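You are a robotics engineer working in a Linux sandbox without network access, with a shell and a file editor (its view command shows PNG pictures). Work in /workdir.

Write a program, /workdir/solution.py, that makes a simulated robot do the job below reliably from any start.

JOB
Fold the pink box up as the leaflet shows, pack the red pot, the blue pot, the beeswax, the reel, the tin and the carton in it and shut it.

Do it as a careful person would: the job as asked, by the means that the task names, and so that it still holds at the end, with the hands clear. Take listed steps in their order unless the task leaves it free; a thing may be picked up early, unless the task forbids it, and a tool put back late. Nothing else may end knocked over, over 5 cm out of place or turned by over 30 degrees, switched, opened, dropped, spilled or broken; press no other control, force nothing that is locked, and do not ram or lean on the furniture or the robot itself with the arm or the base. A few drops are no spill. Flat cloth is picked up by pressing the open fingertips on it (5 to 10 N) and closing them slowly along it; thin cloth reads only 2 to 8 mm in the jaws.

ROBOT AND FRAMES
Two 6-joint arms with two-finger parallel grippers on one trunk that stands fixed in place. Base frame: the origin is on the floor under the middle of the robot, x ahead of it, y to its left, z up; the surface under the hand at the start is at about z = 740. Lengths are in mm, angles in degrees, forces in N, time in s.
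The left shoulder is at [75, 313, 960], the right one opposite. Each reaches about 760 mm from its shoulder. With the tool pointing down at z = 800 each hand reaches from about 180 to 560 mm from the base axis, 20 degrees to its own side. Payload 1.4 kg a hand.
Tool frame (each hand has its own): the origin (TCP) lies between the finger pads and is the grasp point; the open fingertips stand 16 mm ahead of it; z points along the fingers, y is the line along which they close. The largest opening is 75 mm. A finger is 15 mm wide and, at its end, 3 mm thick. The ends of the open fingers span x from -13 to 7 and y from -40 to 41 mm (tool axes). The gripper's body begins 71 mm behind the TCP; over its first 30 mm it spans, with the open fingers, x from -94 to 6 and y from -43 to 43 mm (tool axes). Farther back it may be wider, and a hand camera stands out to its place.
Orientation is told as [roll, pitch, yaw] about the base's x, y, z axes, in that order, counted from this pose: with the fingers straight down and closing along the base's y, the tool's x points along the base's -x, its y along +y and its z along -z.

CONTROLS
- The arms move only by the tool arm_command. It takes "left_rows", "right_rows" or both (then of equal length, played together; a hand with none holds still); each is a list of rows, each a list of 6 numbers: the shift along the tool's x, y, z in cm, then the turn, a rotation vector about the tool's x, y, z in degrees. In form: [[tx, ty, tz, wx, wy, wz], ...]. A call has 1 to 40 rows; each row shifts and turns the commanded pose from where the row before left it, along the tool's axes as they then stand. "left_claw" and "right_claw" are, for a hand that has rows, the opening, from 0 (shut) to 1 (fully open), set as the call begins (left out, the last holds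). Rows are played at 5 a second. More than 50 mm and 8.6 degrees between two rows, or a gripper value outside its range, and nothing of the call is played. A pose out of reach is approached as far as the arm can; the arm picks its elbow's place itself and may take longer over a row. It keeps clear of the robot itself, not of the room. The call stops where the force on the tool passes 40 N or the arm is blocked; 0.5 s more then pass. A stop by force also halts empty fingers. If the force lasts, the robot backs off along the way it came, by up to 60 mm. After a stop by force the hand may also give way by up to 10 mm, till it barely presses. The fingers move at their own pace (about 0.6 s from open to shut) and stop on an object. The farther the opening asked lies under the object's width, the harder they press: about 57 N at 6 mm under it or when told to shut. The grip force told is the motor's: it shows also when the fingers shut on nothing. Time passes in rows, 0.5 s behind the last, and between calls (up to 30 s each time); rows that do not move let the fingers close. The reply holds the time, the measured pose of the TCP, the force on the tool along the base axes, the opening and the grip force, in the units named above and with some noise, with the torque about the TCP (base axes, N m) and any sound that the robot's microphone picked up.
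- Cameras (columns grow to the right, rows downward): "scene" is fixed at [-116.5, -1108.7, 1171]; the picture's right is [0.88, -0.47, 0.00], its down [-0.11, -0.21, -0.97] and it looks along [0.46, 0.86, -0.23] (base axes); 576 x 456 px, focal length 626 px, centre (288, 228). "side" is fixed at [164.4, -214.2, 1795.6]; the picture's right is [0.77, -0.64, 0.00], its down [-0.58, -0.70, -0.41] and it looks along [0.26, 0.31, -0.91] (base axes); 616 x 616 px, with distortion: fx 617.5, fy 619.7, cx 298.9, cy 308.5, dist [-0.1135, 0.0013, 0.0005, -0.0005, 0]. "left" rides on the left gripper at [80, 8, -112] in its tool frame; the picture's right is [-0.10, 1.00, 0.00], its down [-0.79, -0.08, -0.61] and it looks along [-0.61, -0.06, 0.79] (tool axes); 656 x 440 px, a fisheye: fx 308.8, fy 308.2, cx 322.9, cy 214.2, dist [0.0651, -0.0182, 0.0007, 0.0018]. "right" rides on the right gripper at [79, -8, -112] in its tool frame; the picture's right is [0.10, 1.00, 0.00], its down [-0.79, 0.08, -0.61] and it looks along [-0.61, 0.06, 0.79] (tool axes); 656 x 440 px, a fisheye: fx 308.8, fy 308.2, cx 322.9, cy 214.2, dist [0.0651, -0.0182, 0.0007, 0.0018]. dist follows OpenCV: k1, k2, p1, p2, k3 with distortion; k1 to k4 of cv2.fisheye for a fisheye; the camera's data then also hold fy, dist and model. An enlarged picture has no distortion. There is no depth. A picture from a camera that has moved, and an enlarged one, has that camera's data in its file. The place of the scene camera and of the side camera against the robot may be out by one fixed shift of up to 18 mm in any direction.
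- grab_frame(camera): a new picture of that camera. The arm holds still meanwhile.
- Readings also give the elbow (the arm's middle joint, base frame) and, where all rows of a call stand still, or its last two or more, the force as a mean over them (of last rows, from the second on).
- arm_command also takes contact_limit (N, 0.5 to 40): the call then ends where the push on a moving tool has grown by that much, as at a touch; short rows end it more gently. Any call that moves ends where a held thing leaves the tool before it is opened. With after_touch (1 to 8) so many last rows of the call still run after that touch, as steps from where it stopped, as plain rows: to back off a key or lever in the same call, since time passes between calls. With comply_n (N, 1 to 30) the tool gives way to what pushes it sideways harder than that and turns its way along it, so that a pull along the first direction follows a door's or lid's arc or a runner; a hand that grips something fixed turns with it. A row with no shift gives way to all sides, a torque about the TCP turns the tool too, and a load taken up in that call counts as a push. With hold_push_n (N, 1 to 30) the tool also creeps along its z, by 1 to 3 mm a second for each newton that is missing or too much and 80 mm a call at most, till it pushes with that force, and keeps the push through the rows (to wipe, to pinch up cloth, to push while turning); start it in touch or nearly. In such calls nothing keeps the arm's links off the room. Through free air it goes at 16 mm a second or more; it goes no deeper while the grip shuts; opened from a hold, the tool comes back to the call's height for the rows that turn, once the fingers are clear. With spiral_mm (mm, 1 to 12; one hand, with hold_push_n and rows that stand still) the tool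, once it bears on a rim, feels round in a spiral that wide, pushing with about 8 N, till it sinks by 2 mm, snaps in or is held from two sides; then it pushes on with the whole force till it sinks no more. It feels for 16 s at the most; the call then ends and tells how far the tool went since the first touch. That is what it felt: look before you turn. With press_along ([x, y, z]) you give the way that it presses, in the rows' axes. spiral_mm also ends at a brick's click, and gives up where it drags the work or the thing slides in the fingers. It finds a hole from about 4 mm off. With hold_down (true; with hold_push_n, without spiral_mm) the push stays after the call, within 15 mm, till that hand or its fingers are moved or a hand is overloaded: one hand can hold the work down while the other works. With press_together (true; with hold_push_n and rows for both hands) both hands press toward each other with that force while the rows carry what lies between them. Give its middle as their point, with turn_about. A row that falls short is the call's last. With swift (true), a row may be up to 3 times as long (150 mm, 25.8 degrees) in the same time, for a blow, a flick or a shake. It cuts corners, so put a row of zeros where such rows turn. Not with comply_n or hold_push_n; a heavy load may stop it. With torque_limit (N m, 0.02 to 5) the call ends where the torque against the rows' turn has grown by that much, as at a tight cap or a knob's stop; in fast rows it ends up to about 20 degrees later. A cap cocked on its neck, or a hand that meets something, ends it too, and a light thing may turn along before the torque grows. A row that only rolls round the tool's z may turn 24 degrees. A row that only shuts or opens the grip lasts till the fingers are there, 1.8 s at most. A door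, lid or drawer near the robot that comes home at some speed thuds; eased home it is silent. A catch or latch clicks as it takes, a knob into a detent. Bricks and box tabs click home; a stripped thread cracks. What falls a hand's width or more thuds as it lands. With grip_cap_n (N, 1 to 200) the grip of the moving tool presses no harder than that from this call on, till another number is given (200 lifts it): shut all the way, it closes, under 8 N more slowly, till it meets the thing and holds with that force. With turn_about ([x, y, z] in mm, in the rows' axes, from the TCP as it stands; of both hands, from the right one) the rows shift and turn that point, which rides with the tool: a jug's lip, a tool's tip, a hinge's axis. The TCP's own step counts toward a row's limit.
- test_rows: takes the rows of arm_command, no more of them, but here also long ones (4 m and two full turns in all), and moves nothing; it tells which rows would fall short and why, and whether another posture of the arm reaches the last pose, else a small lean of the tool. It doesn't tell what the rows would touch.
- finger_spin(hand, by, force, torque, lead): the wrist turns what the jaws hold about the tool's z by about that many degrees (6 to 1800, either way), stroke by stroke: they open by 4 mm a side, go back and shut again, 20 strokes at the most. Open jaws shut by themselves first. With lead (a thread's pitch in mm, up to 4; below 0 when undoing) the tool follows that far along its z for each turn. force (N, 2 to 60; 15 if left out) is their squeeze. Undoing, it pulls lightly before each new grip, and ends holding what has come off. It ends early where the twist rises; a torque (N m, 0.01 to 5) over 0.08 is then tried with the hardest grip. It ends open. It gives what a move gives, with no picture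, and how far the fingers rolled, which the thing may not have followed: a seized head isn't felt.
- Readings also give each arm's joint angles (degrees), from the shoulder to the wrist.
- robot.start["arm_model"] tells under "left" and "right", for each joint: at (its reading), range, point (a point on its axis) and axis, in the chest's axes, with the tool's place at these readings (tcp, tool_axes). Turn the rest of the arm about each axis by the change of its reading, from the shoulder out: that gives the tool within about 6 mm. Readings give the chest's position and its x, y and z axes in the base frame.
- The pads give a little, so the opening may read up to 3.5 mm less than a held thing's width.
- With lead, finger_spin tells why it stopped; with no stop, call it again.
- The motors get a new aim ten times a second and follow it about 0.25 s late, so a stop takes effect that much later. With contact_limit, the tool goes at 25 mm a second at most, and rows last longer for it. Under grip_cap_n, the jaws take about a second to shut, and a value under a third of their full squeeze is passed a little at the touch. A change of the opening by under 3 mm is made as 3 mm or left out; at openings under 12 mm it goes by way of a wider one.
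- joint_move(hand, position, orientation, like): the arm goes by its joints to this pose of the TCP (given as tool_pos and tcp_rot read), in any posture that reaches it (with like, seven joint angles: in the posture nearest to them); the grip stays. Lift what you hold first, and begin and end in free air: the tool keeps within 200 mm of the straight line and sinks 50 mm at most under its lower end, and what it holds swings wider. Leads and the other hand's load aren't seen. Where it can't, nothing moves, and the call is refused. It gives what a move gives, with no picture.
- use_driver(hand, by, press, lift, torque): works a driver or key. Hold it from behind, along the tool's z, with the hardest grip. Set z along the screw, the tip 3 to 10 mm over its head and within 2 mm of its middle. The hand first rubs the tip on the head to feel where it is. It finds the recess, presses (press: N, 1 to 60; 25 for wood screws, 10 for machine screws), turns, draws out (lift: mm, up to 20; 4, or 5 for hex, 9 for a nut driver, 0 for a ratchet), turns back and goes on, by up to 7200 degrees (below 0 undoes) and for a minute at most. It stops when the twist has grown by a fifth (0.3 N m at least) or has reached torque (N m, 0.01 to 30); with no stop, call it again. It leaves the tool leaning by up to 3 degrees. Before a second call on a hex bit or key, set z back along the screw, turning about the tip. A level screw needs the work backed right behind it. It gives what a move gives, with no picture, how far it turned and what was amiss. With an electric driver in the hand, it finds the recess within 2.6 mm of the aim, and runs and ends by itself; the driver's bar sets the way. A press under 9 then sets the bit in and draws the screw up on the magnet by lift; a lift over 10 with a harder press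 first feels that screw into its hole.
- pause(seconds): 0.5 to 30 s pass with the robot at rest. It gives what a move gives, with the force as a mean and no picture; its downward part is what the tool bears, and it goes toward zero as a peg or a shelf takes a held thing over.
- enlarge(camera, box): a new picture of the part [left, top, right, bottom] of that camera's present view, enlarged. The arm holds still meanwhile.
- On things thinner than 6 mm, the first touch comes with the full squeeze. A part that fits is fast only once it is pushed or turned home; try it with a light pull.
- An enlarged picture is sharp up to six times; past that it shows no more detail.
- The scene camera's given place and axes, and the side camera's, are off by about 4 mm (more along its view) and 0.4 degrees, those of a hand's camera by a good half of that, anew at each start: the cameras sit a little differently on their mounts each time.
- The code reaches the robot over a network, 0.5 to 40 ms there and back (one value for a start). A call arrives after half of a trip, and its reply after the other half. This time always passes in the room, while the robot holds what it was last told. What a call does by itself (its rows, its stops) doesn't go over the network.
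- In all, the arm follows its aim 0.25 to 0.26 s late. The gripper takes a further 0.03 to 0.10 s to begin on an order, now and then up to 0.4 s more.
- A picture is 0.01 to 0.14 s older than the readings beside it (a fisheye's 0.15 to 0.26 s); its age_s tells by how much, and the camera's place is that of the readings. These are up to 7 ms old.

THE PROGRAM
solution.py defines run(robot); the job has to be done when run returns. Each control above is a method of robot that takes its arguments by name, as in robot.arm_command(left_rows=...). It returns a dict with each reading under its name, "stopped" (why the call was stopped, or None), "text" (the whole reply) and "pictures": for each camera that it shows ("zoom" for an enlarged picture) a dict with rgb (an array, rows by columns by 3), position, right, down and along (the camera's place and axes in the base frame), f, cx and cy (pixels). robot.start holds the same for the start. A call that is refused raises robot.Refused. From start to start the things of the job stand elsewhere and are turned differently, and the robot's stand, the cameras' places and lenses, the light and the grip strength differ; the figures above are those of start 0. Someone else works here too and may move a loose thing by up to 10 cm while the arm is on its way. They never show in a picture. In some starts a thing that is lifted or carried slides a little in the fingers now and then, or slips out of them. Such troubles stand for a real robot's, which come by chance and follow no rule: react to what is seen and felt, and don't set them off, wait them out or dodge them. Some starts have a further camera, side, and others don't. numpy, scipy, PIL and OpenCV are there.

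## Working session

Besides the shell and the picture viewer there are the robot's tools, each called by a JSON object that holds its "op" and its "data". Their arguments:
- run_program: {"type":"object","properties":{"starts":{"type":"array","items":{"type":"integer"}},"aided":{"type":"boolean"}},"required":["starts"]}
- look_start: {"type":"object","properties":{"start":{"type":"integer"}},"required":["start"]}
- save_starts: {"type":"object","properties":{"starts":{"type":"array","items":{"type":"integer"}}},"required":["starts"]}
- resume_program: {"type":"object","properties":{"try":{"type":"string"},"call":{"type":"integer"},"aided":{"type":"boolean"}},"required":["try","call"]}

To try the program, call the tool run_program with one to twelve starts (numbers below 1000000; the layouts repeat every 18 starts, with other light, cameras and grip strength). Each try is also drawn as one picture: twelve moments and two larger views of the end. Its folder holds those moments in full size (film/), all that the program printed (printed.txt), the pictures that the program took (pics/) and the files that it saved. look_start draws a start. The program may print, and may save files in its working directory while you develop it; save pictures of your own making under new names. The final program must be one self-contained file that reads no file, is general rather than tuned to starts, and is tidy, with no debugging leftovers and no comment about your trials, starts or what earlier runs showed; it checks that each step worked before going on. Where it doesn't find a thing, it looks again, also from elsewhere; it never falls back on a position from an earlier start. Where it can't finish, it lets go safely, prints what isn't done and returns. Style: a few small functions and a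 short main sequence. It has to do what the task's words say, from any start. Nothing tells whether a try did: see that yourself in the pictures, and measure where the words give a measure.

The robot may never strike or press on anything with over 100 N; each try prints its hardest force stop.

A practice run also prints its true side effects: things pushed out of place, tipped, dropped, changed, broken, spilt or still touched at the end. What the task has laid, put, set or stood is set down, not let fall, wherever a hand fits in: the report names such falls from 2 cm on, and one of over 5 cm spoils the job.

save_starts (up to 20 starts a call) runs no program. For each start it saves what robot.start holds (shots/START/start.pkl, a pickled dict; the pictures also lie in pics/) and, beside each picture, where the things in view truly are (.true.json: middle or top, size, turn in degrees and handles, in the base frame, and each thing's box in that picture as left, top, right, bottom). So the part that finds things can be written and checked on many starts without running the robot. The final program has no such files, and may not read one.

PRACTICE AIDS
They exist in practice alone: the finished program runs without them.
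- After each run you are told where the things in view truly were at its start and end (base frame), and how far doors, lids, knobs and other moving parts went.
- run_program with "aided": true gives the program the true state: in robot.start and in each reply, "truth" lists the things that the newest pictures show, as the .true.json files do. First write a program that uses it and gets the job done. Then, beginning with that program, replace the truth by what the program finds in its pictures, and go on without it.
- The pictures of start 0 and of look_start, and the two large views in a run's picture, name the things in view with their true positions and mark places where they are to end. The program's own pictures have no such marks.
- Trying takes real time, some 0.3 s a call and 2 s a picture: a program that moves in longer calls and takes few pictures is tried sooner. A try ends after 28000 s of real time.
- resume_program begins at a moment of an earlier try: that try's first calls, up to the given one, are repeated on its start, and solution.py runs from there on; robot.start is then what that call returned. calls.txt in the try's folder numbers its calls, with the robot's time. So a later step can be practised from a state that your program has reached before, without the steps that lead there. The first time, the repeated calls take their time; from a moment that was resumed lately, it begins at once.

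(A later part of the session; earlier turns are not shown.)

```bash
cd /workdir && cat dev/c_box.py dev/c2_find.py dev/c5_fit.py dev/c3_cal.py dev/c4_goods.py
```

```text
CARD = 3.0


def mirrored(half):
    return half + [(-u, v) for u, v in half[::-1]]


def blank():
    """The blank's panels: parent, a point on the crease, its axis, the outline and the outline's creased sides."""
    panels = {
        'base': (None, (0, 0), (1, 0), mirrored([(76.5, 81.5), (76.5, -81.5)]), {0, 1, 2, 3}),
        'front': ('base', (0, -81.5), (-1, 0), mirrored([(78, -81.5), (78, -129.5)]), {1, 3}),
        'top': ('front', (0, -129.5), (-1, 0), mirrored([(73.4, -129.5), (73.4, -135.5)]), {1, 3}),
        'inner': ('top', (0, -135.5), (-1, 0), mirrored([(73.2, -135.5), (71, -182.7), (57.5, -182.7), (57.5, -185.7), (26, -185.7), (26, -182.7)]), {11}),
        'back': ('base', (0, 81.5), (1, 0), mirrored([(76.5, 129.5), (76.5, 81.5)]), {1, 3}),
        'lid': ('back', (0, 129.5), (1, 0), mirrored([(72.2, 283), (72.2, 129.5)]), {0, 1, 2, 3}),
        'flap': ('lid', (0, 283), (1, 0), mirrored([(55.7, 322.6), (67.5, 283)]), {1}),
    }
    for s, n in ((1, '+'), (-1, '-')):
        for name, parent, point, axis, outline, creased in (
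                ('side', 'base', (76.5, 0), (0, -s), [(76.5, 78.7), (124.3, 78.7), (124.3, -78.5), (76.5, -78.5)], {0, 2, 3}),
                ('fear', 'side' + n, (0, -78.5), (-1, 0), [(79.7, -78.5), (122.7, -78.5), (122.7, -118.7), (112.8, -138), (79.7, -138)], {0}),
                ('bear', 'side' + n, (0, 78.7), (1, 0), [(79.7, 78.7), (122.7, 78.7), (122.7, 113.6), (112.6, 134), (79.7, 134)], {0}),
                ('wing', 'lid', (72.2, 0), (0, -s), [(72.2, 276), (112.2, 261), (112.2, 180.4), (106.4, 168), (98, 155), (89.6, 144), (83, 139), (72.2, 136.7)], {7})):
            panels[name + n] = (parent, (s * point[0], point[1]), axis, [(s * u, v) for u, v in outline], creased)
    return panels


PANELS = blank()
NAMES = list(PANELS)
SLOTS = [[(s * 23.8, -72.9), (s * 60.3, -72.9), (s * 60.3, -77.5), (s * 23.8, -77.5)] for s in (1, -1)]


def panel_poses(angles):
    """Where each panel is; 'roll' is shared by the two creases round the front wall's top."""
    out, angles = {'base': np.eye(4)}, dict(angles, top=angles.get('roll', 0) / 2, inner=angles.get('roll', 0) / 2)
    for n, (parent, point, axis, _, _) in PANELS.items():
        if parent:
            out[n] = out[parent] @ about(np.array([*point, CARD / 2]), np.array([*axis, 0]) * angles.get(n, 0.0))
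    return out


def cut_edges(spacing=4.0):
    """Points on the cut edges of the flat blank, with outward normals and their panel's number."""
    out = []
    shapes = [(i, p[3], p[4], 1) for i, p in enumerate(PANELS.values())] + [(0, s, (), -1) for s in SLOTS]
    for i, outline, creased, sign in shapes:
        P = np.array(outline, float)
        sign *= np.sign(cv2.contourArea(P.astype(np.float32), True))
        for j, (a, b) in enumerate(zip(P, np.roll(P, -1, 0))):
            length = np.linalg.norm(b - a)
            if j not in creased and length > 4:
                t, k = (b - a) / length, max(1, int((length - 2) / spacing))
                out += [[*(a + t * (1 + (m + 0.5) / k * (length - 2))), sign * t[1], -sign * t[0], i] for m in range(k)]
    out = np.array(out)
    zero = np.zeros((len(out), 1))
    return np.hstack([out[:, :2], zero]), np.hstack([out[:, 2:4], zero]), out[:, 4].astype(int)


EDGE_P, EDGE_N, EDGE_PANEL = cut_edges()


def inside(outline, P):
    A = np.array(outline, float)
    B = np.roll(A, -1, 0)
    x, y = P[:, :1], P[:, 1:2]
    cross = ((A[:, 1] > y) != (B[:, 1] > y)) & (x < A[:, 0] + (y - A[:, 1]) * (B[:, 0] - A[:, 0]) / (B[:, 1] - A[:, 1] + 1e-9))
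    return cross.sum(1) % 2 == 1


class View:
    """A picture made ready for finding the border of pink card."""

    def __init__(self, pic):
        self.pic = pic
        f = pic['rgb'].astype(np.float32)
        self.pink = np.dstack([f[..., 0] + f[..., 2] - 2 * f[..., 1], f.mean(2)])
        self.smooth = cv2.GaussianBlur(f, (0, 0), 1.5)
        dark = ((self.smooth.max(2) < 75) & (np.ptp(self.smooth, axis=2) < 22)).astype(np.uint8)
        self.dark = cv2.dilate(cv2.morphologyEx(dark, cv2.MORPH_OPEN, np.ones((9, 9), np.uint8)), np.ones((9, 9), np.uint8))

    def hide(self, points):
        """Disregard what a thing with these corners, in the camera's frame, covers."""
        cv2.fillConvexPoly(self.dark, cv2.convexHull(np.int32(np.clip(project(self.pic, points), -3000, 3000))), 1)

    def border(self, q, n, reach):
        s = np.arange(-reach - 3, reach + 3.01, 0.5)
        g = (q[:, None] + n[:, None] * s[None, :, None] - 0.5).astype(np.float32)
        m, light = cv2.remap(self.pink, g[..., 0], g[..., 1], cv2.INTER_LINEAR).transpose(2, 0, 1)
        d = np.zeros_like(m)
        d[:, 2:-2] = m[:, :-4] + m[:, 1:-3] - m[:, 3:-1] - m[:, 4:]
        score = d * (np.roll(m / (light + 8), 5, 1) > 0.2) * np.exp(-0.5 * (s / reach) ** 2)
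        i, k = np.arange(len(q)), score[:, 6:-6].argmax(1) + 6
        w = np.maximum(np.stack([d[i, k + j] for j in range(-3, 4)], 1) - 0.3 * d[i, k][:, None], 0)
        found = q + n * (s[k] + 0.5 * (w @ np.arange(-3, 4)) / (w.sum(1) + 1e-6))[:, None]
        ok = (score[i, k] > 0.45 * np.maximum(m[i, k - 5], 15)) & self.free(found)
        return found, ok

    def free(self, q):
        H, W = self.dark.shape
        ok = (q[:, 0] > 4) & (q[:, 0] < W - 4) & (q[:, 1] > 4) & (q[:, 1] < H - 4)
        ok[ok] = self.dark[q[ok, 1].astype(int), q[ok, 0].astype(int)] == 0
        return ok

    def match(self, C, angles, reach):
        """Edge points of the model (C: the camera in the box's frame) paired with pixels."""
        poses = panel_poses(angles)
        T = np.array([poses[n] for n in NAMES])
        eye = np.array([apply(inv(t), C[:3, 3]) for t in T])
        P = EDGE_P + np.outer(eye[EDGE_PANEL, 2] > CARD / 2, [0, 0, CARD])
        X, N = place(T, P, EDGE_PANEL), np.einsum('nij,nj->ni', T[EDGE_PANEL, :3, :3], EDGE_N)
        sight = eye[EDGE_PANEL] - P
        seen = np.abs(sight[:, 2]) > 0.1 * np.linalg.norm(sight, axis=1)
        for i, n in enumerate(NAMES):
            L = apply(inv(T[i]), X)
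            t = (CARD / 2 - L[:, 2]) / (eye[i, 2] - L[:, 2])
            seen &= ~((t > 0) & (t < 1) & (EDGE_PANEL != i) & inside(PANELS[n][3], L + t[:, None] * (eye[i] - L)))
        K = inv(C)
        q = project(self.pic, apply(K, X))
        seen &= self.free(q) & (apply(K, X)[:, 2] > 10)
        k = np.flatnonzero(seen)
        if not len(k):
            return P[k], k, q[k], q[k], k
        t = project(self.pic, apply(K, X[k] + np.cross(N[k], T[EDGE_PANEL[k], :3, 2]))) - q[k]
        n = t[:, ::-1] * [-1, 1] / np.linalg.norm(t, axis=1)[:, None]
        n *= np.sign(((project(self.pic, apply(K, X[k] + N[k])) - q[k]) * n).sum(1))[:, None]
        found, ok = self.border(q[k], n, reach)
        return P[k][ok], EDGE_PANEL[k][ok], found[ok], n[ok], EDGE_PANEL[k]

    def misfit(self, C, T, matched):
        P, panel, found, n, _ = matched
        return ((project(self.pic, apply(inv(C), place(T, P, panel))) - found) * n).sum(1)


def place(T, P, panel):
    return np.einsum('nij,nj->ni', T[panel, :3, :3], P) + T[panel, :3, 3]


def stack(angles):
    poses = panel_poses(angles)
    return np.array([poses[n] for n in NAMES])


def nudge(x):
    return pose(x[:3], rotv(x[3:6]))


def fit_flat(view, C):
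    """From a rough pose of the camera against the flat blank: the fine one, its weight and how many edge points bear it out."""
    T = stack({})
    for reach in (40, 30, 20, 12, 8, 5, 3, 3):
        m = view.match(C, {}, reach)
        s = least_squares(lambda x: np.r_[view.misfit(C @ nudge(x), T, m), x / [6, 6, 6, 4, 4, 4] * reach / 8],
                          np.zeros(6), loss='cauchy', f_scale=max(0.5, reach / 6), max_nfev=12)
        C = C @ nudge(s.x)
    good = int((np.abs(s.fun[:-6]) < 1).sum())
    spread = 9 * np.linalg.inv(s.jac.T @ s.jac) + np.diag([0.5, 0.5, 0.5, 0.15, 0.15, 0.15]) ** 2
    return C, np.linalg.inv(np.linalg.cholesky(spread)), good * (good > 0.6 * len(m[4]))


def overhead(pic, C, centre, half, cell, z=TABLE):
    """A square of the level z as the camera at C shows it, seen from above, and where the picture covers it."""
    s = np.arange(-half, half + cell / 2, cell)
    X = np.dstack([*np.meshgrid(centre[0] + s, centre[1] + s, indexing='ij'), np.full((len(s), len(s)), z)])
    c = apply(inv(C), X)
    q = (project(pic, c) - 0.5).astype(np.float32)
    rgb = cv2.remap(pic['rgb'], q[..., 0], q[..., 1], cv2.INTER_LINEAR).astype(np.float32)
    return X, rgb * (c[..., 2:] > 0)


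def pink(rgb):
    r, g, b = np.moveaxis(rgb, -1, 0)
    return (r + b - 2 * g > 0.25 * (rgb.mean(-1) + 8)) & (r > b + 10)


def blank_guesses(pic, C, cell=6):
    """The likeliest poses of the flat blank, one for each way round."""
    X, rgb = overhead(pic, C, (380, 0), 660, cell)
    evidence = np.where(pink(rgb), 1, -1.0 * (rgb.max(2) > 75)).astype(np.float32)
    n, found = 340 // cell, []
    for yaw in range(0, 360, 6):
        shape = np.zeros((2 * n + 1, 2 * n + 1), np.float32)
        for panel in PANELS.values():
            cv2.fillPoly(shape, [np.round((np.array(panel[3]) @ rotv([0, 0, yaw])[:2, :2].T)[:, ::-1] / cell + n).astype(np.int32)], 1)
        score = cv2.filter2D(evidence, -1, shape, borderType=cv2.BORDER_CONSTANT)
        found.append((score.max(), yaw, X.reshape(-1, 3)[score.argmax()]))
    best = max(found, key=lambda f: f[0])
    other = max((f for f in found if cos(f[1] - best[1]) < 0), key=lambda f: f[0])
    return [flat_pose(*f[2][:2], f[1]) for f in (best, other)]


SPANS = {'side': (-2, 110), 'fear': (-70, 130), 'bear': (-70, 130), 'wing': (-2, 125), 'flap': (-2, 110),
         'front': (-2, 100), 'roll': (-2, 185), 'back': (-2, 95), 'lid': (-10, 100)}


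def rings(spacing=14):
    """The panels' outlines in short steps: each step's ends, its outward normal, whether it is a crease, and its panel's number."""
    out = []
    for i, (_, _, _, corners, creased) in enumerate(PANELS.values()):
        P = np.c_[corners, np.zeros(len(corners))]
        sign = np.sign(cv2.contourArea(np.float32(corners), True))
        for j, (a, b) in enumerate(zip(P, np.roll(P, -1, 0))):
            steps = np.linspace(a, b, 2 + int(np.linalg.norm(b - a) / spacing))
            out += [(p, q, sign * np.cross(unit(b - a), UP), j in creased, i) for p, q in zip(steps, steps[1:])]
    return map(np.array, zip(*out))


RING_A, RING_B, RING_N, RING_CREASE, RING_PANEL = rings()
MIDDLES = np.array([RING_A[RING_PANEL == i].mean(0) for i in range(len(NAMES))])


def render(pic, C, angles):
    """Where the camera at C, in the box's frame, would see pink; the card's cut edges aren't pink."""
    T, image = stack(angles), np.zeros(pic['rgb'].shape[:2], np.uint8)
    middles = place(T, MIDDLES, np.arange(len(T)))
    eyes = np.einsum('nji,nj->ni', T[:, :3, :3], C[:3, 3] - T[:, :3, 3])
    corners = np.stack([place(inv(C) @ T, P, RING_PANEL) for P in (RING_A, RING_A + CARD * UP, RING_B + CARD * UP, RING_B)], 1)
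    quads = np.int32(8 * np.clip(project(pic, corners) - 0.5, -3000, 3000))
    facing = ((eyes[RING_PANEL] - RING_A) * RING_N).sum(1) > 0
    for i in np.lexsort((-np.linalg.norm(middles - C[:3, 3], axis=1), middles[:, 2] > 6)):
        mine = RING_PANEL == i
        cv2.fillPoly(image, [quads[mine, int(eyes[i, 2] > CARD / 2)]], 1, shift=3)
        for value in (1, 0):
            cv2.fillPoly(image, list(quads[mine & facing & (RING_CREASE == value)]), value, shift=3)
    return image


def rough_fit(view, C, angles, groups):
    """The camera's pose against the box and the grouped angles that account best for the pink in the picture, and the share left wrong."""
    evidence = cv2.GaussianBlur((pink(view.pic['rgb'].astype(np.float32)) * 2 - np.float32(1)).astype(np.float32) * (1 - view.dark), (0, 0), 1.2)
    score = lambda state: float(np.vdot(evidence, render(view.pic, *state)))
    slide = lambda state, x: (pose([x[0], x[1], 0], rotv([0, 0, x[2]])) @ state[0], state[1])
    state = C, dict(angles)
    for steps in ((8, 4), (16, 4, 2, 1), (2, 1)):
        for group in groups:
            state = scan(score, state, group, steps[-1] == 4)
        for step in steps:
            for _ in range(12):
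                best = max([state] + [slide(state, s * x) for x in np.diag([step, step, step / 2]) for s in (1, -1)], key=score)
                if best is state:
                    break
                state = best
    drawn = evidence[render(view.pic, *state) > 0]
    return (*state, (np.sum(drawn < -0.5) + 500) / (np.sum(drawn > 0.5) + 500))


def scan(score, state, group, wide):
    """The best angles for one or two creases that hang together."""
    spans = [SPANS[n.strip('+-')] for n in group]
    bent = lambda values: (state[0], {**state[1], **dict(zip(group, values))})
    if wide and len(group) > 1:
        state = max([state, *map(bent, product(*(np.arange(*span, step) for span, step in zip(spans, (5, 12)))))], key=score)
    for name, span in zip(group, spans):
        state = max([state] + [(state[0], {**state[1], name: a}) for a in np.arange(*span, 3.0)], key=score)
    return state


def fine_fit(view, C, angles, names):
    """Refine the camera's pose and the named angles on the card's edges."""
    def state(x):
        return pose(x[:3], rotv([0, 0, x[5]])) @ C @ nudge([0, 0, 0, *x[3:5], x[6]]), {**angles, **{n: angles[n] + a for n, a in zip(names, x[7:])}}
    x, doubt = np.zeros(7 + len(names)), np.array([3, 3, 0.4, 0.08, 0.08, 2, 0.08] + [4] * len(names))
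    for reach in (8, 5, 3, 3):
        m = view.match(*state(x), reach)
        misfit = lambda x: np.r_[view.misfit(state(x)[0], stack(state(x)[1]), m), x / doubt * 0.5]
        x = least_squares(misfit, x, loss='cauchy', f_scale=max(0.7, reach / 5), max_nfev=8).x
    return state(x)


# For the left hand (the right one mirrors it): fingertips, yaw, and lean toward +x and +y.
SURVEYS = [((420, 170, 980), 0, (22, 0)), ((340, 200, 990), 0, (0, 0)), ((440, 290, 960), 10, (30, 0)), ((400, 110, 975), -20, (20, 0))]
SIGHTS = [((300, 130, 880), -30, (0, 0)), ((290, 110, 810), -100, (0, -20)), ((420, 130, 800), 0, (20, 0)),
          ((430, 110, 860), -70, (15, -15)), ((350, 170, 810), -50, (25, 15))]
# How far joints, camera mount and the arm's seat may be from what is told.
DOUBT = [0.6, 0.8, 0.8, 2.5, 1.5, 2.5, 2, 2, 2, 0.25, 0.25, 0.25, 10, 3, 3, 0.5, 0.8, 0.1]


def stand(bot, stance, shift=0.0, **options):
    (x, y, z), yaw, (ahead, aside) = stance
    ends = {}
    for h, arm in bot.arms.items():
        R = rotv([arm.side * aside, -ahead, 0]) @ rpy(0, 0, arm.side * yaw)
        ends[h] = pose([x, arm.side * y + shift, z] - TIP * R[:, 2], R)
    bot.swing(**ends, hold=1, **options)
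    for h in HANDS:
        bot.anchor(h)


def sight(bot, pictures=None):
    """What both hand cameras tell of their poses against the flat blank."""
    shots = []
    for h, arm in bot.arms.items():
        view, C = View(bot.balanced(h, pictures[h]) if pictures else bot.picture(h)), arm.eye()
        guesses = blank_guesses(view.pic, C) + [bot.box] * (bot.box is not None)
        K, weight, good = max((fit_flat(view, inv(B) @ C) for B in guesses), key=lambda fit: fit[2])
        keep(bot, 'cal', h, view.pic, K=K, weight=weight, good=good)
        if good > 80:
            shots.append((h, arm.q, K, weight))
            B = C @ inv(K)
            bot.box = flat_pose(B[0, 3], B[1, 3], bearing(B[:, 0]))
    return shots


def calibrate(bot, sets):
    """Fit both arms and the blank's pose in each set of shots; gives the worst shot's misfit."""
    def misfit(x):
        for arm, y in zip(bot.arms.values(), x[:36].reshape(2, 18)):
            arm.offset, arm.mount = y[:6], arm.told_mount @ nudge(y[6:12])
            arm.seat = pose(y[12:15]) @ about(arm.points[0], y[15:])
        out = [x[:36] / np.tile(DOUBT, 2)]
        for shots, y in zip(sets, x[36:].reshape(-1, 3)):
            bot.box = flat_pose(*y)
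            for h, q, K, weight in shots:
                D = inv(bot.box @ K) @ bot.arms[h].eye(q)
                out.append(weight @ np.r_[D[:3, 3], vec(D[:3, :3])])
        return np.concatenate(out)

    rough = [bot.arms[h].eye(q) @ inv(K) for h, q, K, _ in (shots[-1] for shots in sets)]
    fit = least_squares(misfit, np.r_[np.zeros(36), np.ravel([[*B[:2, 3], bearing(B[:, 0])] for B in rough])], x_scale='jac', max_nfev=8)
    bot.fit = fit
    return np.linalg.norm(misfit(fit.x)[36:].reshape(-1, 6), axis=1).max()


class Good:
    """A thing to pack: half its length and width, its height, its colour, its place in the box and where it lies."""

    def __init__(self, name, half, height, colour, place):
        self.name, self.half, self.height, self.colour, self.place = name, np.array(half, float), height, colour, place
        self.round, self.spot, self.yaw, self.veer = half[0] == half[1], None, 0.0, 0

    def beyond(self, d, yaw):
        """How far the offsets d from its middle lie outside its footprint."""
        if self.round:
            return np.linalg.norm(d, axis=-1) - self.half[0]
        return (np.abs(d @ rotv([0, 0, yaw])[:2, :2]) - self.half).max(-1)

    def hull(self, margin=0.0):
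        rim = np.array([heading(a)[:2] for a in range(0, 360, 20)])
        rim *= self.half + margin if self.round else 1 / np.abs(rim / (self.half + margin)).max(1)[:, None]
        return np.array([(*p, TABLE + z) for p in self.spot + rim @ rotv([0, 0, self.yaw])[:2, :2].T for z in (9 - margin, self.height + margin)])


def goods():
    return [Good('red pot', (19, 19), 22, (0.84, -0.41, -0.43), (32, 52)),
            Good('blue pot', (19, 19), 22, (-0.36, -0.11, 0.47), (-30, 52)),
            Good('beeswax', (18.7, 18.7), 18, (0.38, 0.1, -0.48), (-32, 11)),
            Good('reel', (23, 23), 20, (0.03, -0.25, 0.22), (24, 9)),
            Good('tin', (17.5, 17.5), 19, None, (37, -32)),
            Good('carton', (25, 17), 21, (-0.11, 0.32, -0.21), (-24, -28))]


def chroma(rgb):
    mean = rgb.mean(-1, keepdims=True)
    return (rgb - mean) / (mean + 12)


def tint(rgb, colour):
    c, k = chroma(rgb), np.array(colour, np.float32)
    along = c @ k / (k @ k)
    across = np.linalg.norm(c - along[..., None] * k, axis=-1) / np.linalg.norm(k)
    return np.clip(2.2 * (along - across) - 0.6, 0, 1)


def mean_over(image, weights):
    return cv2.filter2D(image, -1, (weights / np.abs(weights).sum()).astype(np.float32), borderType=cv2.BORDER_CONSTANT)


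def rim_score(rgb, d, cell, radii):
    """How well the picture's edges run along circles of these radii."""
    r = np.linalg.norm(d, axis=2)
    slope = np.gradient(cv2.GaussianBlur(np.log(rgb.mean(2) + 10), (0, 0), 1.2 / cell), cell)
    slope, out = slope[0] + 1j * slope[1], (d[..., 0] + 1j * d[..., 1]) / (r + 1e-9)
    line, rims = slope**2 / (np.abs(slope)**2 + 0.006**2), np.any([np.abs(r - radius) < 1.3 for radius in radii], 0)
    return mean_over(line.real, rims * (out**2).real) + mean_over(line.imag, rims * (out**2).imag)


def tin_score(top, foot, d, cell):
    """The tin has no colour, a pale label and round edges."""
    r, light = np.linalg.norm(d, axis=2), np.log(top.mean(2) + 10)
    other = np.max([tint(top, goods()[3].colour), pink(top), np.linalg.norm(chroma(top), axis=2) > 0.45, top.max(2) < 62], 0).astype(np.float32)
    dull = np.clip(mean_over(light, np.abs(r - 21) < 7) - mean_over(light, np.abs(r - 8.5) < 3), -0.06, 0.3)
    return 0.6 * rim_score(top, d, cell, (12.7, 17.5)) + 0.2 * rim_score(foot, d, cell, [17.5]) - 2 * dull - 4 * mean_over(other, r < 18)


def slant(C, X):
    """How much further the camera is from these points than above them."""
    return np.linalg.norm(X - C[:3, 3], axis=-1) / (C[2, 3] - X[..., 2])


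def likeness(good, pic, C, centre, half, cell, floor):
    """Places round centre, how much the picture looks like the thing standing at each, and its turn there."""
    n = int(39 / cell)
    (X, top), (_, foot) = (overhead(pic, C, centre, half + n * cell, cell, floor + z) for z in (good.height, 2))
    d = cell * (np.indices((2 * n + 1, 2 * n + 1)).transpose(1, 2, 0) - n)
    r, yaws = np.linalg.norm(d, axis=2), np.arange(0, 180, 180 if good.round else 6)
    if good.name == 'tin':
        scores = [tin_score(top, foot, d, cell)]
    elif good.name == 'reel':
        scores = [mean_over(tint(top, good.colour), r < 12) - 1.6 * mean_over(tint(top, good.colour), np.abs(r - 18) < 4)]
    else:
        face = tint(top, good.colour)
        solid = np.minimum(face, tint(foot, good.colour))
        face, label = (face, 0.4 * mean_over(face, r < 11)) if good.round else ((face + solid) / 2, 0.2)
        scores = [mean_over(face, np.abs(out + 2.7) < 2.3) - mean_over(solid, np.abs(out - 3.5) < 2.5) - label for out in (good.beyond(d, a) for a in yaws)]
    sure = (slant(C, X) < 2.2) & (np.hypot(X[..., 0], np.abs(X[..., 1]) - 300) < 815)
    return [a[n:-n, n:-n] for a in (X, np.max(scores, 0) * sure, yaws[np.argmax(scores, 0)])]


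def spot_good(bot, good, views, centre, half, cell, floor=0.0):
    """Note where the views show the thing, trusting the steeper ones more; False if they don't."""
    finds = []
    for pic, C in views:
        X, score, yaw = likeness(good, pic, C, centre, half, cell, TABLE + floor)
        for g in bot.goods:
            if g is not good and g.spot is not None and good.name == 'tin':
                score[np.linalg.norm(X[..., :2] - g.spot, axis=2) < 22] = 0
        i = np.unravel_index(score.argmax(), score.shape)
        print(f'   {good.name} {score[i]:.2f}', X[i][:2], yaw[i], 'was', good.spot, true_spot(bot, good)) if len(views) == 1 or score[i] > 0.38 else 0
        if score[i] > (0.38 if good.colour else 0.6):
            finds.append((score[i] - 0.25 * slant(C, X[i]), X[i][:2], float(yaw[i])))
    if finds:
        _, good.spot, good.yaw = max(finds, key=lambda find: find[0])
    return bool(finds)


def bare_table(bot, pic, C, cell=4):
    """Places on the table and the room round each that the picture shows to be free of all but the things to pack."""
    X, rgb = overhead(pic, C, (450, 0), 460, cell)
    slope = np.hypot(*np.gradient(cv2.GaussianBlur(np.log(rgb.mean(2) + 10), (0, 0), 0.8), cell))
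    bare = (slope < 0.008) & (rgb.mean(2) > 70) & (np.linalg.norm(chroma(rgb), axis=2) < 0.3)
    for g in bot.goods:
        if g.spot is not None:
            bare |= np.linalg.norm(X[..., :2] - g.spot - 0.04 * (g.spot - C[:2, 3]), axis=2) < g.half[0] + 20
    return X[::3, ::3, :2].reshape(-1, 2), cell * cv2.distanceTransform(bare.astype(np.uint8), cv2.DIST_L2, 5)[::3, ::3].ravel()
```

```bash
cd /workdir && cat dev/f_sk.py
```

```text
def named(kind, s):
    return kind + '+-'[int(s < 0)]


def other(h):
    return HANDS[h == 'left']


def own(bot, h):
    """The box's axis that points to this hand's side."""
    return V if h == bot.back else -V


def near(bot):
    return -U * np.sign(bot.box[0, 0])


def finger(bot, tip, line, up, camera, half=0.0, force=(0, 0, 0)):
    """A waypoint in the box's frame: the fingertip `half` along the closing line lies at tip and exerts force."""
    R = bot.box[:3, :3]
    F = R @ np.asarray(force, float)
    return bot.box @ tool_at(tip - line * half, line, up, camera), np.r_[F, np.cross(R @ line * half, F)]


def claw(h, opening):
    return {} if opening is None else {h + '_claw': float(np.clip(opening / 75, 0, 1))}


def move(bot, h, way, opening=None, **options):
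    return bot.go(**{h: way}, **claw(h, opening), **options)


def reach(bot, h, way, opening=None, **options):
    for _ in range(2):
        there = bot.swing(**{h: way[0] if isinstance(way, tuple) else way}, **claw(h, opening), grip_cap_n=200, **options)
        bot.anchor(h)
        if there:
            return


def reaches(bot, h, T, margin=6):
    return bot.arms[h].posture(T, margin) is not None


def track(bot, h, way, most=5):
    """Follow waypoints against a resistance that is only roughly known, making up for the arm's lag as it shows."""
    arm, more = bot.arms[h], np.zeros(6)
    for T, push in way:
        move(bot, h, (T, push + more), step=8)
        report(bot, f'  track {rnd(bot.box[:3, :3].T @ (push + more)[:3])}', bot.box, [h])
        more[:3] += 0.7 * (arm.load - (push + more)[:3])
        more *= min(1, most / (np.linalg.norm(more) + 1e-6))


def hold(bot, h, v, lean=30, press=20, u=0):
    """Pin the box to the table with the shut fingertips."""
    def at(z, f=0):
        return finger(bot, np.array([u, v, z]), V, turned(UP, own(bot, h), lean), near(bot), 0, -f * UP)
    reach(bot, h, at(100), 0)
    move(bot, h, [at(15), at(9), at(5), at(2), at(3, press)], step=20, hold=1)
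    bot.held = h, at(3, press)[1]
    report(bot, 'hold', bot.box, [h])


def let_go(bot, h):
    bot.held = None
    move(bot, h, [pose([0, 0, z]) @ bot.arms[h].now for z in (3, 100)], step=25)
    park(bot, h)


def park(bot, h):
    T = pose([270, 400 * bot.arms[h].side, 930], DOWN)
    if gap(bot.arms[h].goal, T)[0] > 10:
        reach(bot, h, T)


def look(bot, h, v, groups, side=None, height=95):
    """Look at the box from over the place v along it, and note its pose and the angles of the creases named."""
    lean, side = (18, own(bot, h)) if side is None else (8, side)
    names = [n for group in groups for n in group.split()]
    for z in (height, height / 2 + 122):
        reach(bot, h, finger(bot, np.array([0, v, z]) + (lean < 10) * 0.4 * (z - 95) * side, np.cross(UP, side), turned(UP, side, lean), side), 75, hold=2)
        view, eye = View(bot.picture(h)), bot.arms[h].eye()
        keep(bot, 'look', h, view.pic, names=names, groups=groups, hulls=[g.hull(5) for g in bot.goods])
        for g in bot.goods:
            view.hide(apply(inv(eye), g.hull(5)))
        C, angles, wrong = rough_fit(view, inv(bot.box) @ eye, bot.angles, [group.split() for group in groups])
        if wrong < 0.08 + 0.06 * (angles['lid'] > 45):
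            C, bot.angles = fine_fit(view, C, angles, names)
            B = eye @ inv(C)
            bot.box = flat_pose(*B[:2, 3], bearing(B[:, 0]))
            told(bot, names, wrong)
            return view.pic, eye
        print('   look failed', keep.n, round(wrong, 3))
    raise Failed('the box does not look as it should')


def drag(bot, goal):
    """Slide the blank over the table under two fingertips, which go further than it has to because they creep on it."""
    start, ways, far = bot.box, {}, {}
    end = pose(blend(start, goal, 1.2)[:3, 3], blend(start, goal, 1.35)[:3, :3])
    for h, v in ((bot.front, -20), (bot.back, 225)):
        spot = np.array([0, v, CARD]) + near(bot) * np.clip(apply(blend(start, goal, 0.4), [0, v, 0])[0] - 345, -40, 40)
        home = max(((bot.arms[h].points[0] - apply(B, spot)) * [1, 1, 0] for B in (start, end)), key=np.linalg.norm)
        up, side = turned(UP, unit(home), np.clip(np.linalg.norm(home) / 4 - 105, 0, 35)), heading(115 * bot.arms[h].side)
        ways[h] = [tool_at(apply(blend(start, end, t), spot), np.cross(up, side), up, side) for t in np.linspace(0, 1, 4 + int(gap(start, end)[0] / 30))]
        far[h] = gap(ways[h][0], ways[h][-1])[0]
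    press = {h: (4 + 6 * far[h] / max(far.values())) * UP for h in HANDS}
    bot.swing(**{h: pose(60 * UP) @ way[0] for h, way in ways.items()}, left_claw=0, right_claw=0)
    bot.go(**{h: [pose(10 * UP) @ way[0], way[0], (way[0], -press[h])] for h, way in ways.items()}, step=12)
    pull = {h: 0.25 * press[h][2] * unit(way[1][:3, 3] - way[0][:3, 3]) for h, way in ways.items()}
    for i in [*range(1, len(ways[h]))] + [-1] * 6:
        bot.go(**{h: (way[i], pull[h] - press[h]) for h, way in ways.items()}, step=12)
        report(bot, f'drag {rnd(pull["left"]*10)} {rnd(pull["right"]*10)}', goal)
        lag = {h: (apply(way[i], TIP * UP) - apply(bot.arms[h].now, TIP * UP)) * [1, 1, 0] for h, way in ways.items()}
        if i < 0 and max(map(np.linalg.norm, lag.values())) < 4:
            break
        pull = {h: pull[h] + 0.13 * lag[h] for h in HANDS}
        pull = {h: f * min(1, press[h][2] / np.linalg.norm(f)) for h, f in pull.items()}
    bot.go(**{h: [(way[-1], -press[h]), way[-1], pose(80 * UP) @ way[-1]] for h, way in ways.items()})
    bot.box = goal


class Crease:
    """A crease of a panel that lies on the table, in the box's frame."""

    def __init__(self, name, h, point, out, width, camera, roll, tilts=(0, 0)):
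        self.name, self.h, self.out, self.width, self.camera, self.roll, self.tilts = name, h, out, width, camera, roll, tilts
        self.point = np.array([*point, 0.0])


def pry(bot, c, press=20):
    """One finger stands inside the crease, the other presses the panel's edge and lifts it."""
    arm, angle = bot.arms[c.h], bot.angles[c.name]
    inside = 7 + angle / 4
    span = inside + c.width * cos(angle)

    def at(w, roll, f=press, lift=0, share=0):
        line, tilt = turned(c.out, UP, roll), np.interp(roll, (20, 48), c.tilts)
        foot = c.point - inside * c.out + (CARD + lift + 4 * sin(tilt)) * UP
        return finger(bot, foot + share * w * line, line, turned(turned(UP, -c.out, roll), c.camera, tilt), c.camera, (share - 0.5) * w, -f * UP)

    wide = min(75, span + 10)
    reach(bot, c.h, at(wide, 8, 0, 70), wide)
    move(bot, c.h, [at(wide, -3.5, 0, z) for z in (45, 12, 7, 3, 0, -3)] + [at(wide, -3.5, 8, -1, 0.4)], step=15)
    report(bot, 'landed', bot.box, [c.h])
    move(bot, c.h, at(span - 2, -3.5, 8, -1, 0.4), span - 2, hold=1)
    report(bot, 'closed', bot.box, [c.h])
    move(bot, c.h, at(span - 2, -3.5, press, 0, 0.25))
    move(bot, c.h, at(span - 3, -3.5, press, 0, 0.25), 0, hold=3, grip_cap_n=14)
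    report(bot, 'pry', bot.box, [c.h])
    for roll in np.arange(1, 4) * c.roll / 3:
        move(bot, c.h, at(arm.opening - 1, roll), turn=2.5)
        report(bot, f'rolled {roll:.0f}', bot.box, [c.h])
        if arm.opening < c.width / 2:
            break
    move(bot, c.h, at(arm.opening, roll / 3, 10), turn=5)
    move(bot, c.h, at(0.5 * (arm.opening + wide), roll / 3, 8), wide, grip_cap_n=200)
    move(bot, c.h, [at(wide, roll / 6, 3), at(wide, 0, 0, 10), at(wide, 2, 0, 45), at(wide, 8, 0, 70)])


def sweep(bot, c, peak, press):
    """Bring a panel that stands off the table up and over with one finger, and press its crease."""
    angle, r = bot.angles[c.name], c.width - 9

    def at(x, z, f=(0, 0)):
        tilt = np.interp(x / c.width, (0.55, 0.85), (0, 4 + 2 * c.out @ near(bot)))
        line, up = turned(c.out, -UP, tilt), turned(turned(UP, c.out, tilt), c.camera, 10)
        return finger(bot, c.point + x * c.out + z * UP, line, up, c.camera, 37.5, f[0] * c.out + f[1] * UP)

    def on(t, f):
        if t < 90:
            return at(c.width * cos(t) + 1.5 * sin(t), max(3, c.width * sin(t) - 9), (-f, 0))
        return at(r * cos(t) + 1.5 * sin(t), 1.5 + r * sin(t) - 1.5 * cos(t), (-f * sin(t), f * cos(t)))

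    x = c.width * cos(angle) + 13
    reach(bot, c.h, at(x, 75), 75)
    move(bot, c.h, [at(x, max(3, c.width * sin(angle) - 12)), on(angle, 0), on(angle, 1)], step=15)
    report(bot, 'at', bot.box, [c.h])
    track(bot, c.h, [on(t, min(1.5 + t / 38, (t - angle) / 8)) for t in (35, 55, 75, 95, 112, 126, 138) if angle + 5 < t <= peak])
    if not press:
        return move(bot, c.h, [on(90, 0), on(70, 0), on(40, 0), at(45, 80)], step=15)
    move(bot, c.h, (on(peak, 0)[0], at(0, 0, (-0.15 * press, -press))[1]), hold=1)
    report(bot, f'f={press}', bot.box, [c.h])
    move(bot, c.h, [on(peak - 10, 3), on(125, 1), on(105, 0), at(6, c.width), at(12, 80)], step=15)


def crease(bot, c, check, goal, peak, press):
    """Pry a panel up and fold it over till it rests at goal or beyond."""
    for _ in range(8):
        if bot.angles[c.name] >= goal:
            return
        if bot.angles[c.name] < 12:
            pry(bot, c)
        else:
            sweep(bot, c, peak, press)
            peak, press = min(peak + 4, 165), min(press + 4, 24) * (press > 0)
        check()
    raise Failed(f'the {c.name} does not stay folded')


def fold_sides(bot):
    h = bot.front
    check = lambda: look(bot, h, -90, ['side+', 'side-', 'fear+', 'fear-'])
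    hold(bot, bot.back, 62, u=15 * near(bot)[0])
    check()
    for s in -near(bot)[0] * np.array([1, -1]):
        c = Crease(named('side', s), h, (76.5 * s, -45), s * U, 48, -V, 42, (0, 22) if s == near(bot)[0] else (10, 5))
        crease(bot, c, check, 87, 152, 22)
    let_go(bot, bot.back)


def on_ear(bot, name, spot, up, camera, angle, lift=0):
    """The tool's pose with the fingers on both faces of an ear, given on the flat blank."""
    T = panel_poses({'side+': 92, 'side-': 92, name: angle})[name]
    R = T[:3, :3]
    return bot.box @ tool_at(apply(T, [*spot, CARD / 2]) + lift * R @ up, R[:, 2], R @ up, R @ camera)


def turn_ear(bot, h, kind, s):
    """Take an ear by its faces and turn it in as far as the wrist goes."""
    name, d = named(kind, s), own(bot, h)
    angle, ways = bot.angles[name], []
    for camera in (d, -d):
        at = lambda t, lift=0, camera=camera: on_ear(bot, name, (s * 107, d[1] * 120), s * U, camera, t, lift)
        span = [t for t in np.linspace(angle, 145, 25) if reaches(bot, h, at(t)) and reaches(bot, h, at(t, 45))]
        if span and span[0] < angle + 32:
            ways.append((span[np.argmax(np.diff(span + [999]) > 12)], span[0], at))
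    if not ways:
        raise Failed(f'the {name} is out of reach')
    peak, first, at = max(ways, key=lambda way: way[0])
    rest = 0.6 * (peak - 20)
    askew = lambda lift: pose(at(angle, lift)[:3, 3], at(first)[:3, :3])
    reach(bot, h, askew(45), 30 + (first - angle) / 4)
    move(bot, h, [askew(0), at(first)], step=15)
    move(bot, h, at(first), 0, hold=3)
    report(bot, f'pinched {name} {angle:.0f} {first:.0f} {peak:.0f}', bot.box, [h])
    move(bot, h, [at(t) for a, b in ((first, peak), (peak, rest)) for t in [*np.linspace(a, b, int(abs(b - a) / 6) + 2), b]])
    move(bot, h, at(rest), 24, hold=1)
    move(bot, h, at(rest, 45), step=15)


def set_ear(bot, h, kind, s):
    """Lead an ear on with one finger, then squeeze it against its side wall so that it stays square."""
    d, wide = own(bot, h), 56
    def at(angle, z=31, f=0):
        along, out = turned(d, -s * U, angle), turned(s * U, d, angle)
        tip = 76.5 * s * U + 78.6 * d + 41 * along + np.interp(angle, (90, 135), (7, 3)) * out + z * UP
        return finger(bot, tip, s * U, turned(UP, d, 25), d, -wide / 2, -f * out)
    angle = bot.angles[named(kind, s)]
    reach(bot, h, at(angle - 22, 85), wide)
    move(bot, h, [at(angle - 22), at(angle)] + [at(t, f=1.2) for t in range(90, 136, 15)], step=12, hold=1)
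    report(bot, 'led', bot.box, [h])
    move(bot, h, at(135), 0, hold=5)
    report(bot, 'squeezed', bot.box, [h])
    move(bot, h, at(135), wide, hold=2)
    move(bot, h, [at(t) for t in (120, 105, 90, 75)] + [at(75, 85)], step=15)


def fold_ears(bot, h, kind):
    d, ears = own(bot, h)[1], [kind + '+', kind + '-']
    park(bot, h)
    hold(bot, other(h), -d * 112)
    for _ in range(6):
        look(bot, h, d * 75, ['side+', 'side-', *ears])
        if min(bot.angles[n] for n in ears) >= 84:
            park(bot, h)
            return let_go(bot, other(h))
        for s, name in zip((1, -1), ears):
            if bot.angles[name] < 84:
                (turn_ear if bot.angles[name] < 55 else set_ear)(bot, h, kind, s)
    raise Failed('the ears do not stay turned in')


def raise_front(bot, h, camera):
    """Slide the lower finger under the front and stand the front wall up."""
    def at(x, z, f=(0, 0), lean=50):
        return finger(bot, np.array([0, -81.5 - x, z]), turned(V, UP, lean), turned(UP, -V, lean), camera, -37.5, [0, f[0], f[1]])
    reach(bot, h, at(116, 60, lean=45), 75)
    move(bot, h, [at(114, 6), at(112, 1, (0, -5)), at(101, 1, (2, -5)), at(90, 1, (2, -4))], step=10, hold=1)
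    report(bot, 'edge', bot.box, [h])
    for w in (at(84, 25, (1, 1)), at(60, 35, (1, 1)), at(32, 37, (1.5, 1.5), 45), at(10, 40, (3, 1), 45)):
        move(bot, h, w, step=8)
        report(bot, 'front', bot.box, [h])
    move(bot, h, [at(35, 45, lean=45), at(125, 60, lean=45)], step=12)
    report(bot, 'front rest', bot.box, [h])


def roll_front(bot, h, camera):
    """With one finger behind the front wall, press the inner wall down with the other."""
    def at(a, b, f=(0, 0)):
        A, B = (np.array([0, -81.5 + p[0], p[1]]) for p in (a, b))
        line = unit(A - B)
        return finger(bot, (A + B) / 2, line, np.cross(U, line), camera, 0, [0, *f]), np.linalg.norm(A - B)

    def on(front, total, r=35):
        T = panel_poses({'front': front, 'roll': total})['inner']
        return apply(T, [0, -135.5 - r, 0])[1:] + [81.5, 0]

    front, total = bot.angles['front'], bot.angles['roll']
    pair = lambda a, f=(0, 0): at(a, a - [39, 39], f)[0]
    wall = lambda a: np.array([-1.5 - 20 * cos(a), 20])
    if total < 80:
        first = on(front, total)
        reach(bot, h, pair(first + [-45, 20]), 55)
        move(bot, h, [pair(first - [30, 0]), pair(first)], step=15)
        steps = ((65, total + 8, (0.5, 0)), (83, total + 18, (1.5, -0.5)), (83, 45, (1, -2)), (80, 70, (0, -4)))
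        move(bot, h, [pair(on(a, t), f) for a, t, f in steps], step=8)
        report(bot, 'up', bot.box, [h])
    else:
        (T, _), w = at(on(front, total, 37) + [6, 8], wall(front) - [8, 0])
        reach(bot, h, T @ pose(-70 * UP), w)
        move(bot, h, T, step=15)
    for a, t in ((82, 90), (82, 105), (84, 120), (86, 135), (88, 150)):
        if t > min(total, 140):
            way, w = at(on(a, t, 37), wall(a), (-1.5, -5))
            move(bot, h, way, w, turn=4, hold=1)
            report(bot, f'roll {t} w={w:.0f}', bot.box, [h])
    move(bot, h, at((20, 16), (-1.5, 16), (0, -2))[0], 21, hold=1)
    report(bot, 'low', bot.box, [h])


def lock_front(bot, h, camera, clicks):
    """Squeeze the two walls together, and stroke the inner one down with a light grip till its tabs click into the slots."""
    at = lambda z, f=0, v=-78.5: finger(bot, np.array([0, v, z]), V, UP, camera, 0, -f * UP)
    for cap in (7, 9, 6, 12):
        move(bot, h, at(32, -2, -76), 20, grip_cap_n=200)
        move(bot, h, at(30), 0, hold=4)
        report(bot, 'squeeze', bot.box, [h])
        move(bot, h, at(30), 0, hold=4, grip_cap_n=5)
        move(bot, h, [at(27, 8), at(12, 2 * cap + 2)], 0, step=4, hold=2, grip_cap_n=cap)
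        report(bot, 'stroke', bot.box, [h])
        move(bot, h, at(14))
        if bot.clicks >= clicks:
            break
    move(bot, h, at(14, 0, -74), 30, hold=2, grip_cap_n=200)
    report(bot, 'open', bot.box, [h])
    move(bot, h, at(75, 0, -74), step=15)


def seat_front(bot, h):
    """Press on the top of the rolled wall till its tabs are home."""
    on = lambda z, f=0: finger(bot, np.array([0, -75, z]), U, UP, -V, 0, -f * UP)
    reach(bot, h, on(75), 60)
    move(bot, h, [on(58), on(53), on(48), on(48, 22)], hold=2, step=10)
    report(bot, 'seated', bot.box, [h])
    move(bot, h, [on(52), on(90)])


def fold_front(bot):
    h, clicks, roll = bot.front, bot.clicks + 2, 29
    if not bot.held: hold(bot, bot.back, 34, 20, u=16 * near(bot)[0])
    raised = False
    for _ in range(12):
        look(bot, h, -120, ['front roll'], near(bot))
        front, total = bot.angles['front'], bot.angles['front'] + bot.angles['roll']
        if front > 80 and (bot.clicks >= clicks or total > 260):
            bot.angles['roll'] = 180.0
            park(bot, h)
            return let_go(bot, bot.back)
        if front > 30:
            checkpoint(bot, 'raised')
            roll_front(bot, h, near(bot))
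            lock_front(bot, h, near(bot), clicks)
            if bot.clicks > clicks - 2:
                seat_front(bot, h)
        elif total > 25 or total > 6 and not raised:
            raise_front(bot, h, near(bot))
            raised = True
        else:
            pry(bot, Crease('roll', h, (0, -129.5), -V, 53.2, near(bot), roll), 18)
            roll, raised = min(roll + 3, 35), False
    raise Failed('the front wall is not locked')


def fold_lid_edges(bot):
    h = bot.back
    check = lambda: look(bot, h, 265, ['wing+', 'wing-'])
    hold(bot, bot.front, 142)
    check()
    for s in -near(bot)[0] * np.array([1, -1]):
        crease(bot, Crease(named('wing', s), h, (72.2 * s, 235), s * U, 40, V, 44, (0, 12) if s == near(bot)[0] else (5, 0)), check, 88, 163, 12)
    checkpoint(bot, 'wings')
    crease(bot, Crease('flap', h, (14 * near(bot)[0], 283), V, 39.6, near(bot), 38), lambda: look(bot, h, 300, ['flap'], near(bot)), 48, 112, 0)
    park(bot, h)
    let_go(bot, bot.front)
```

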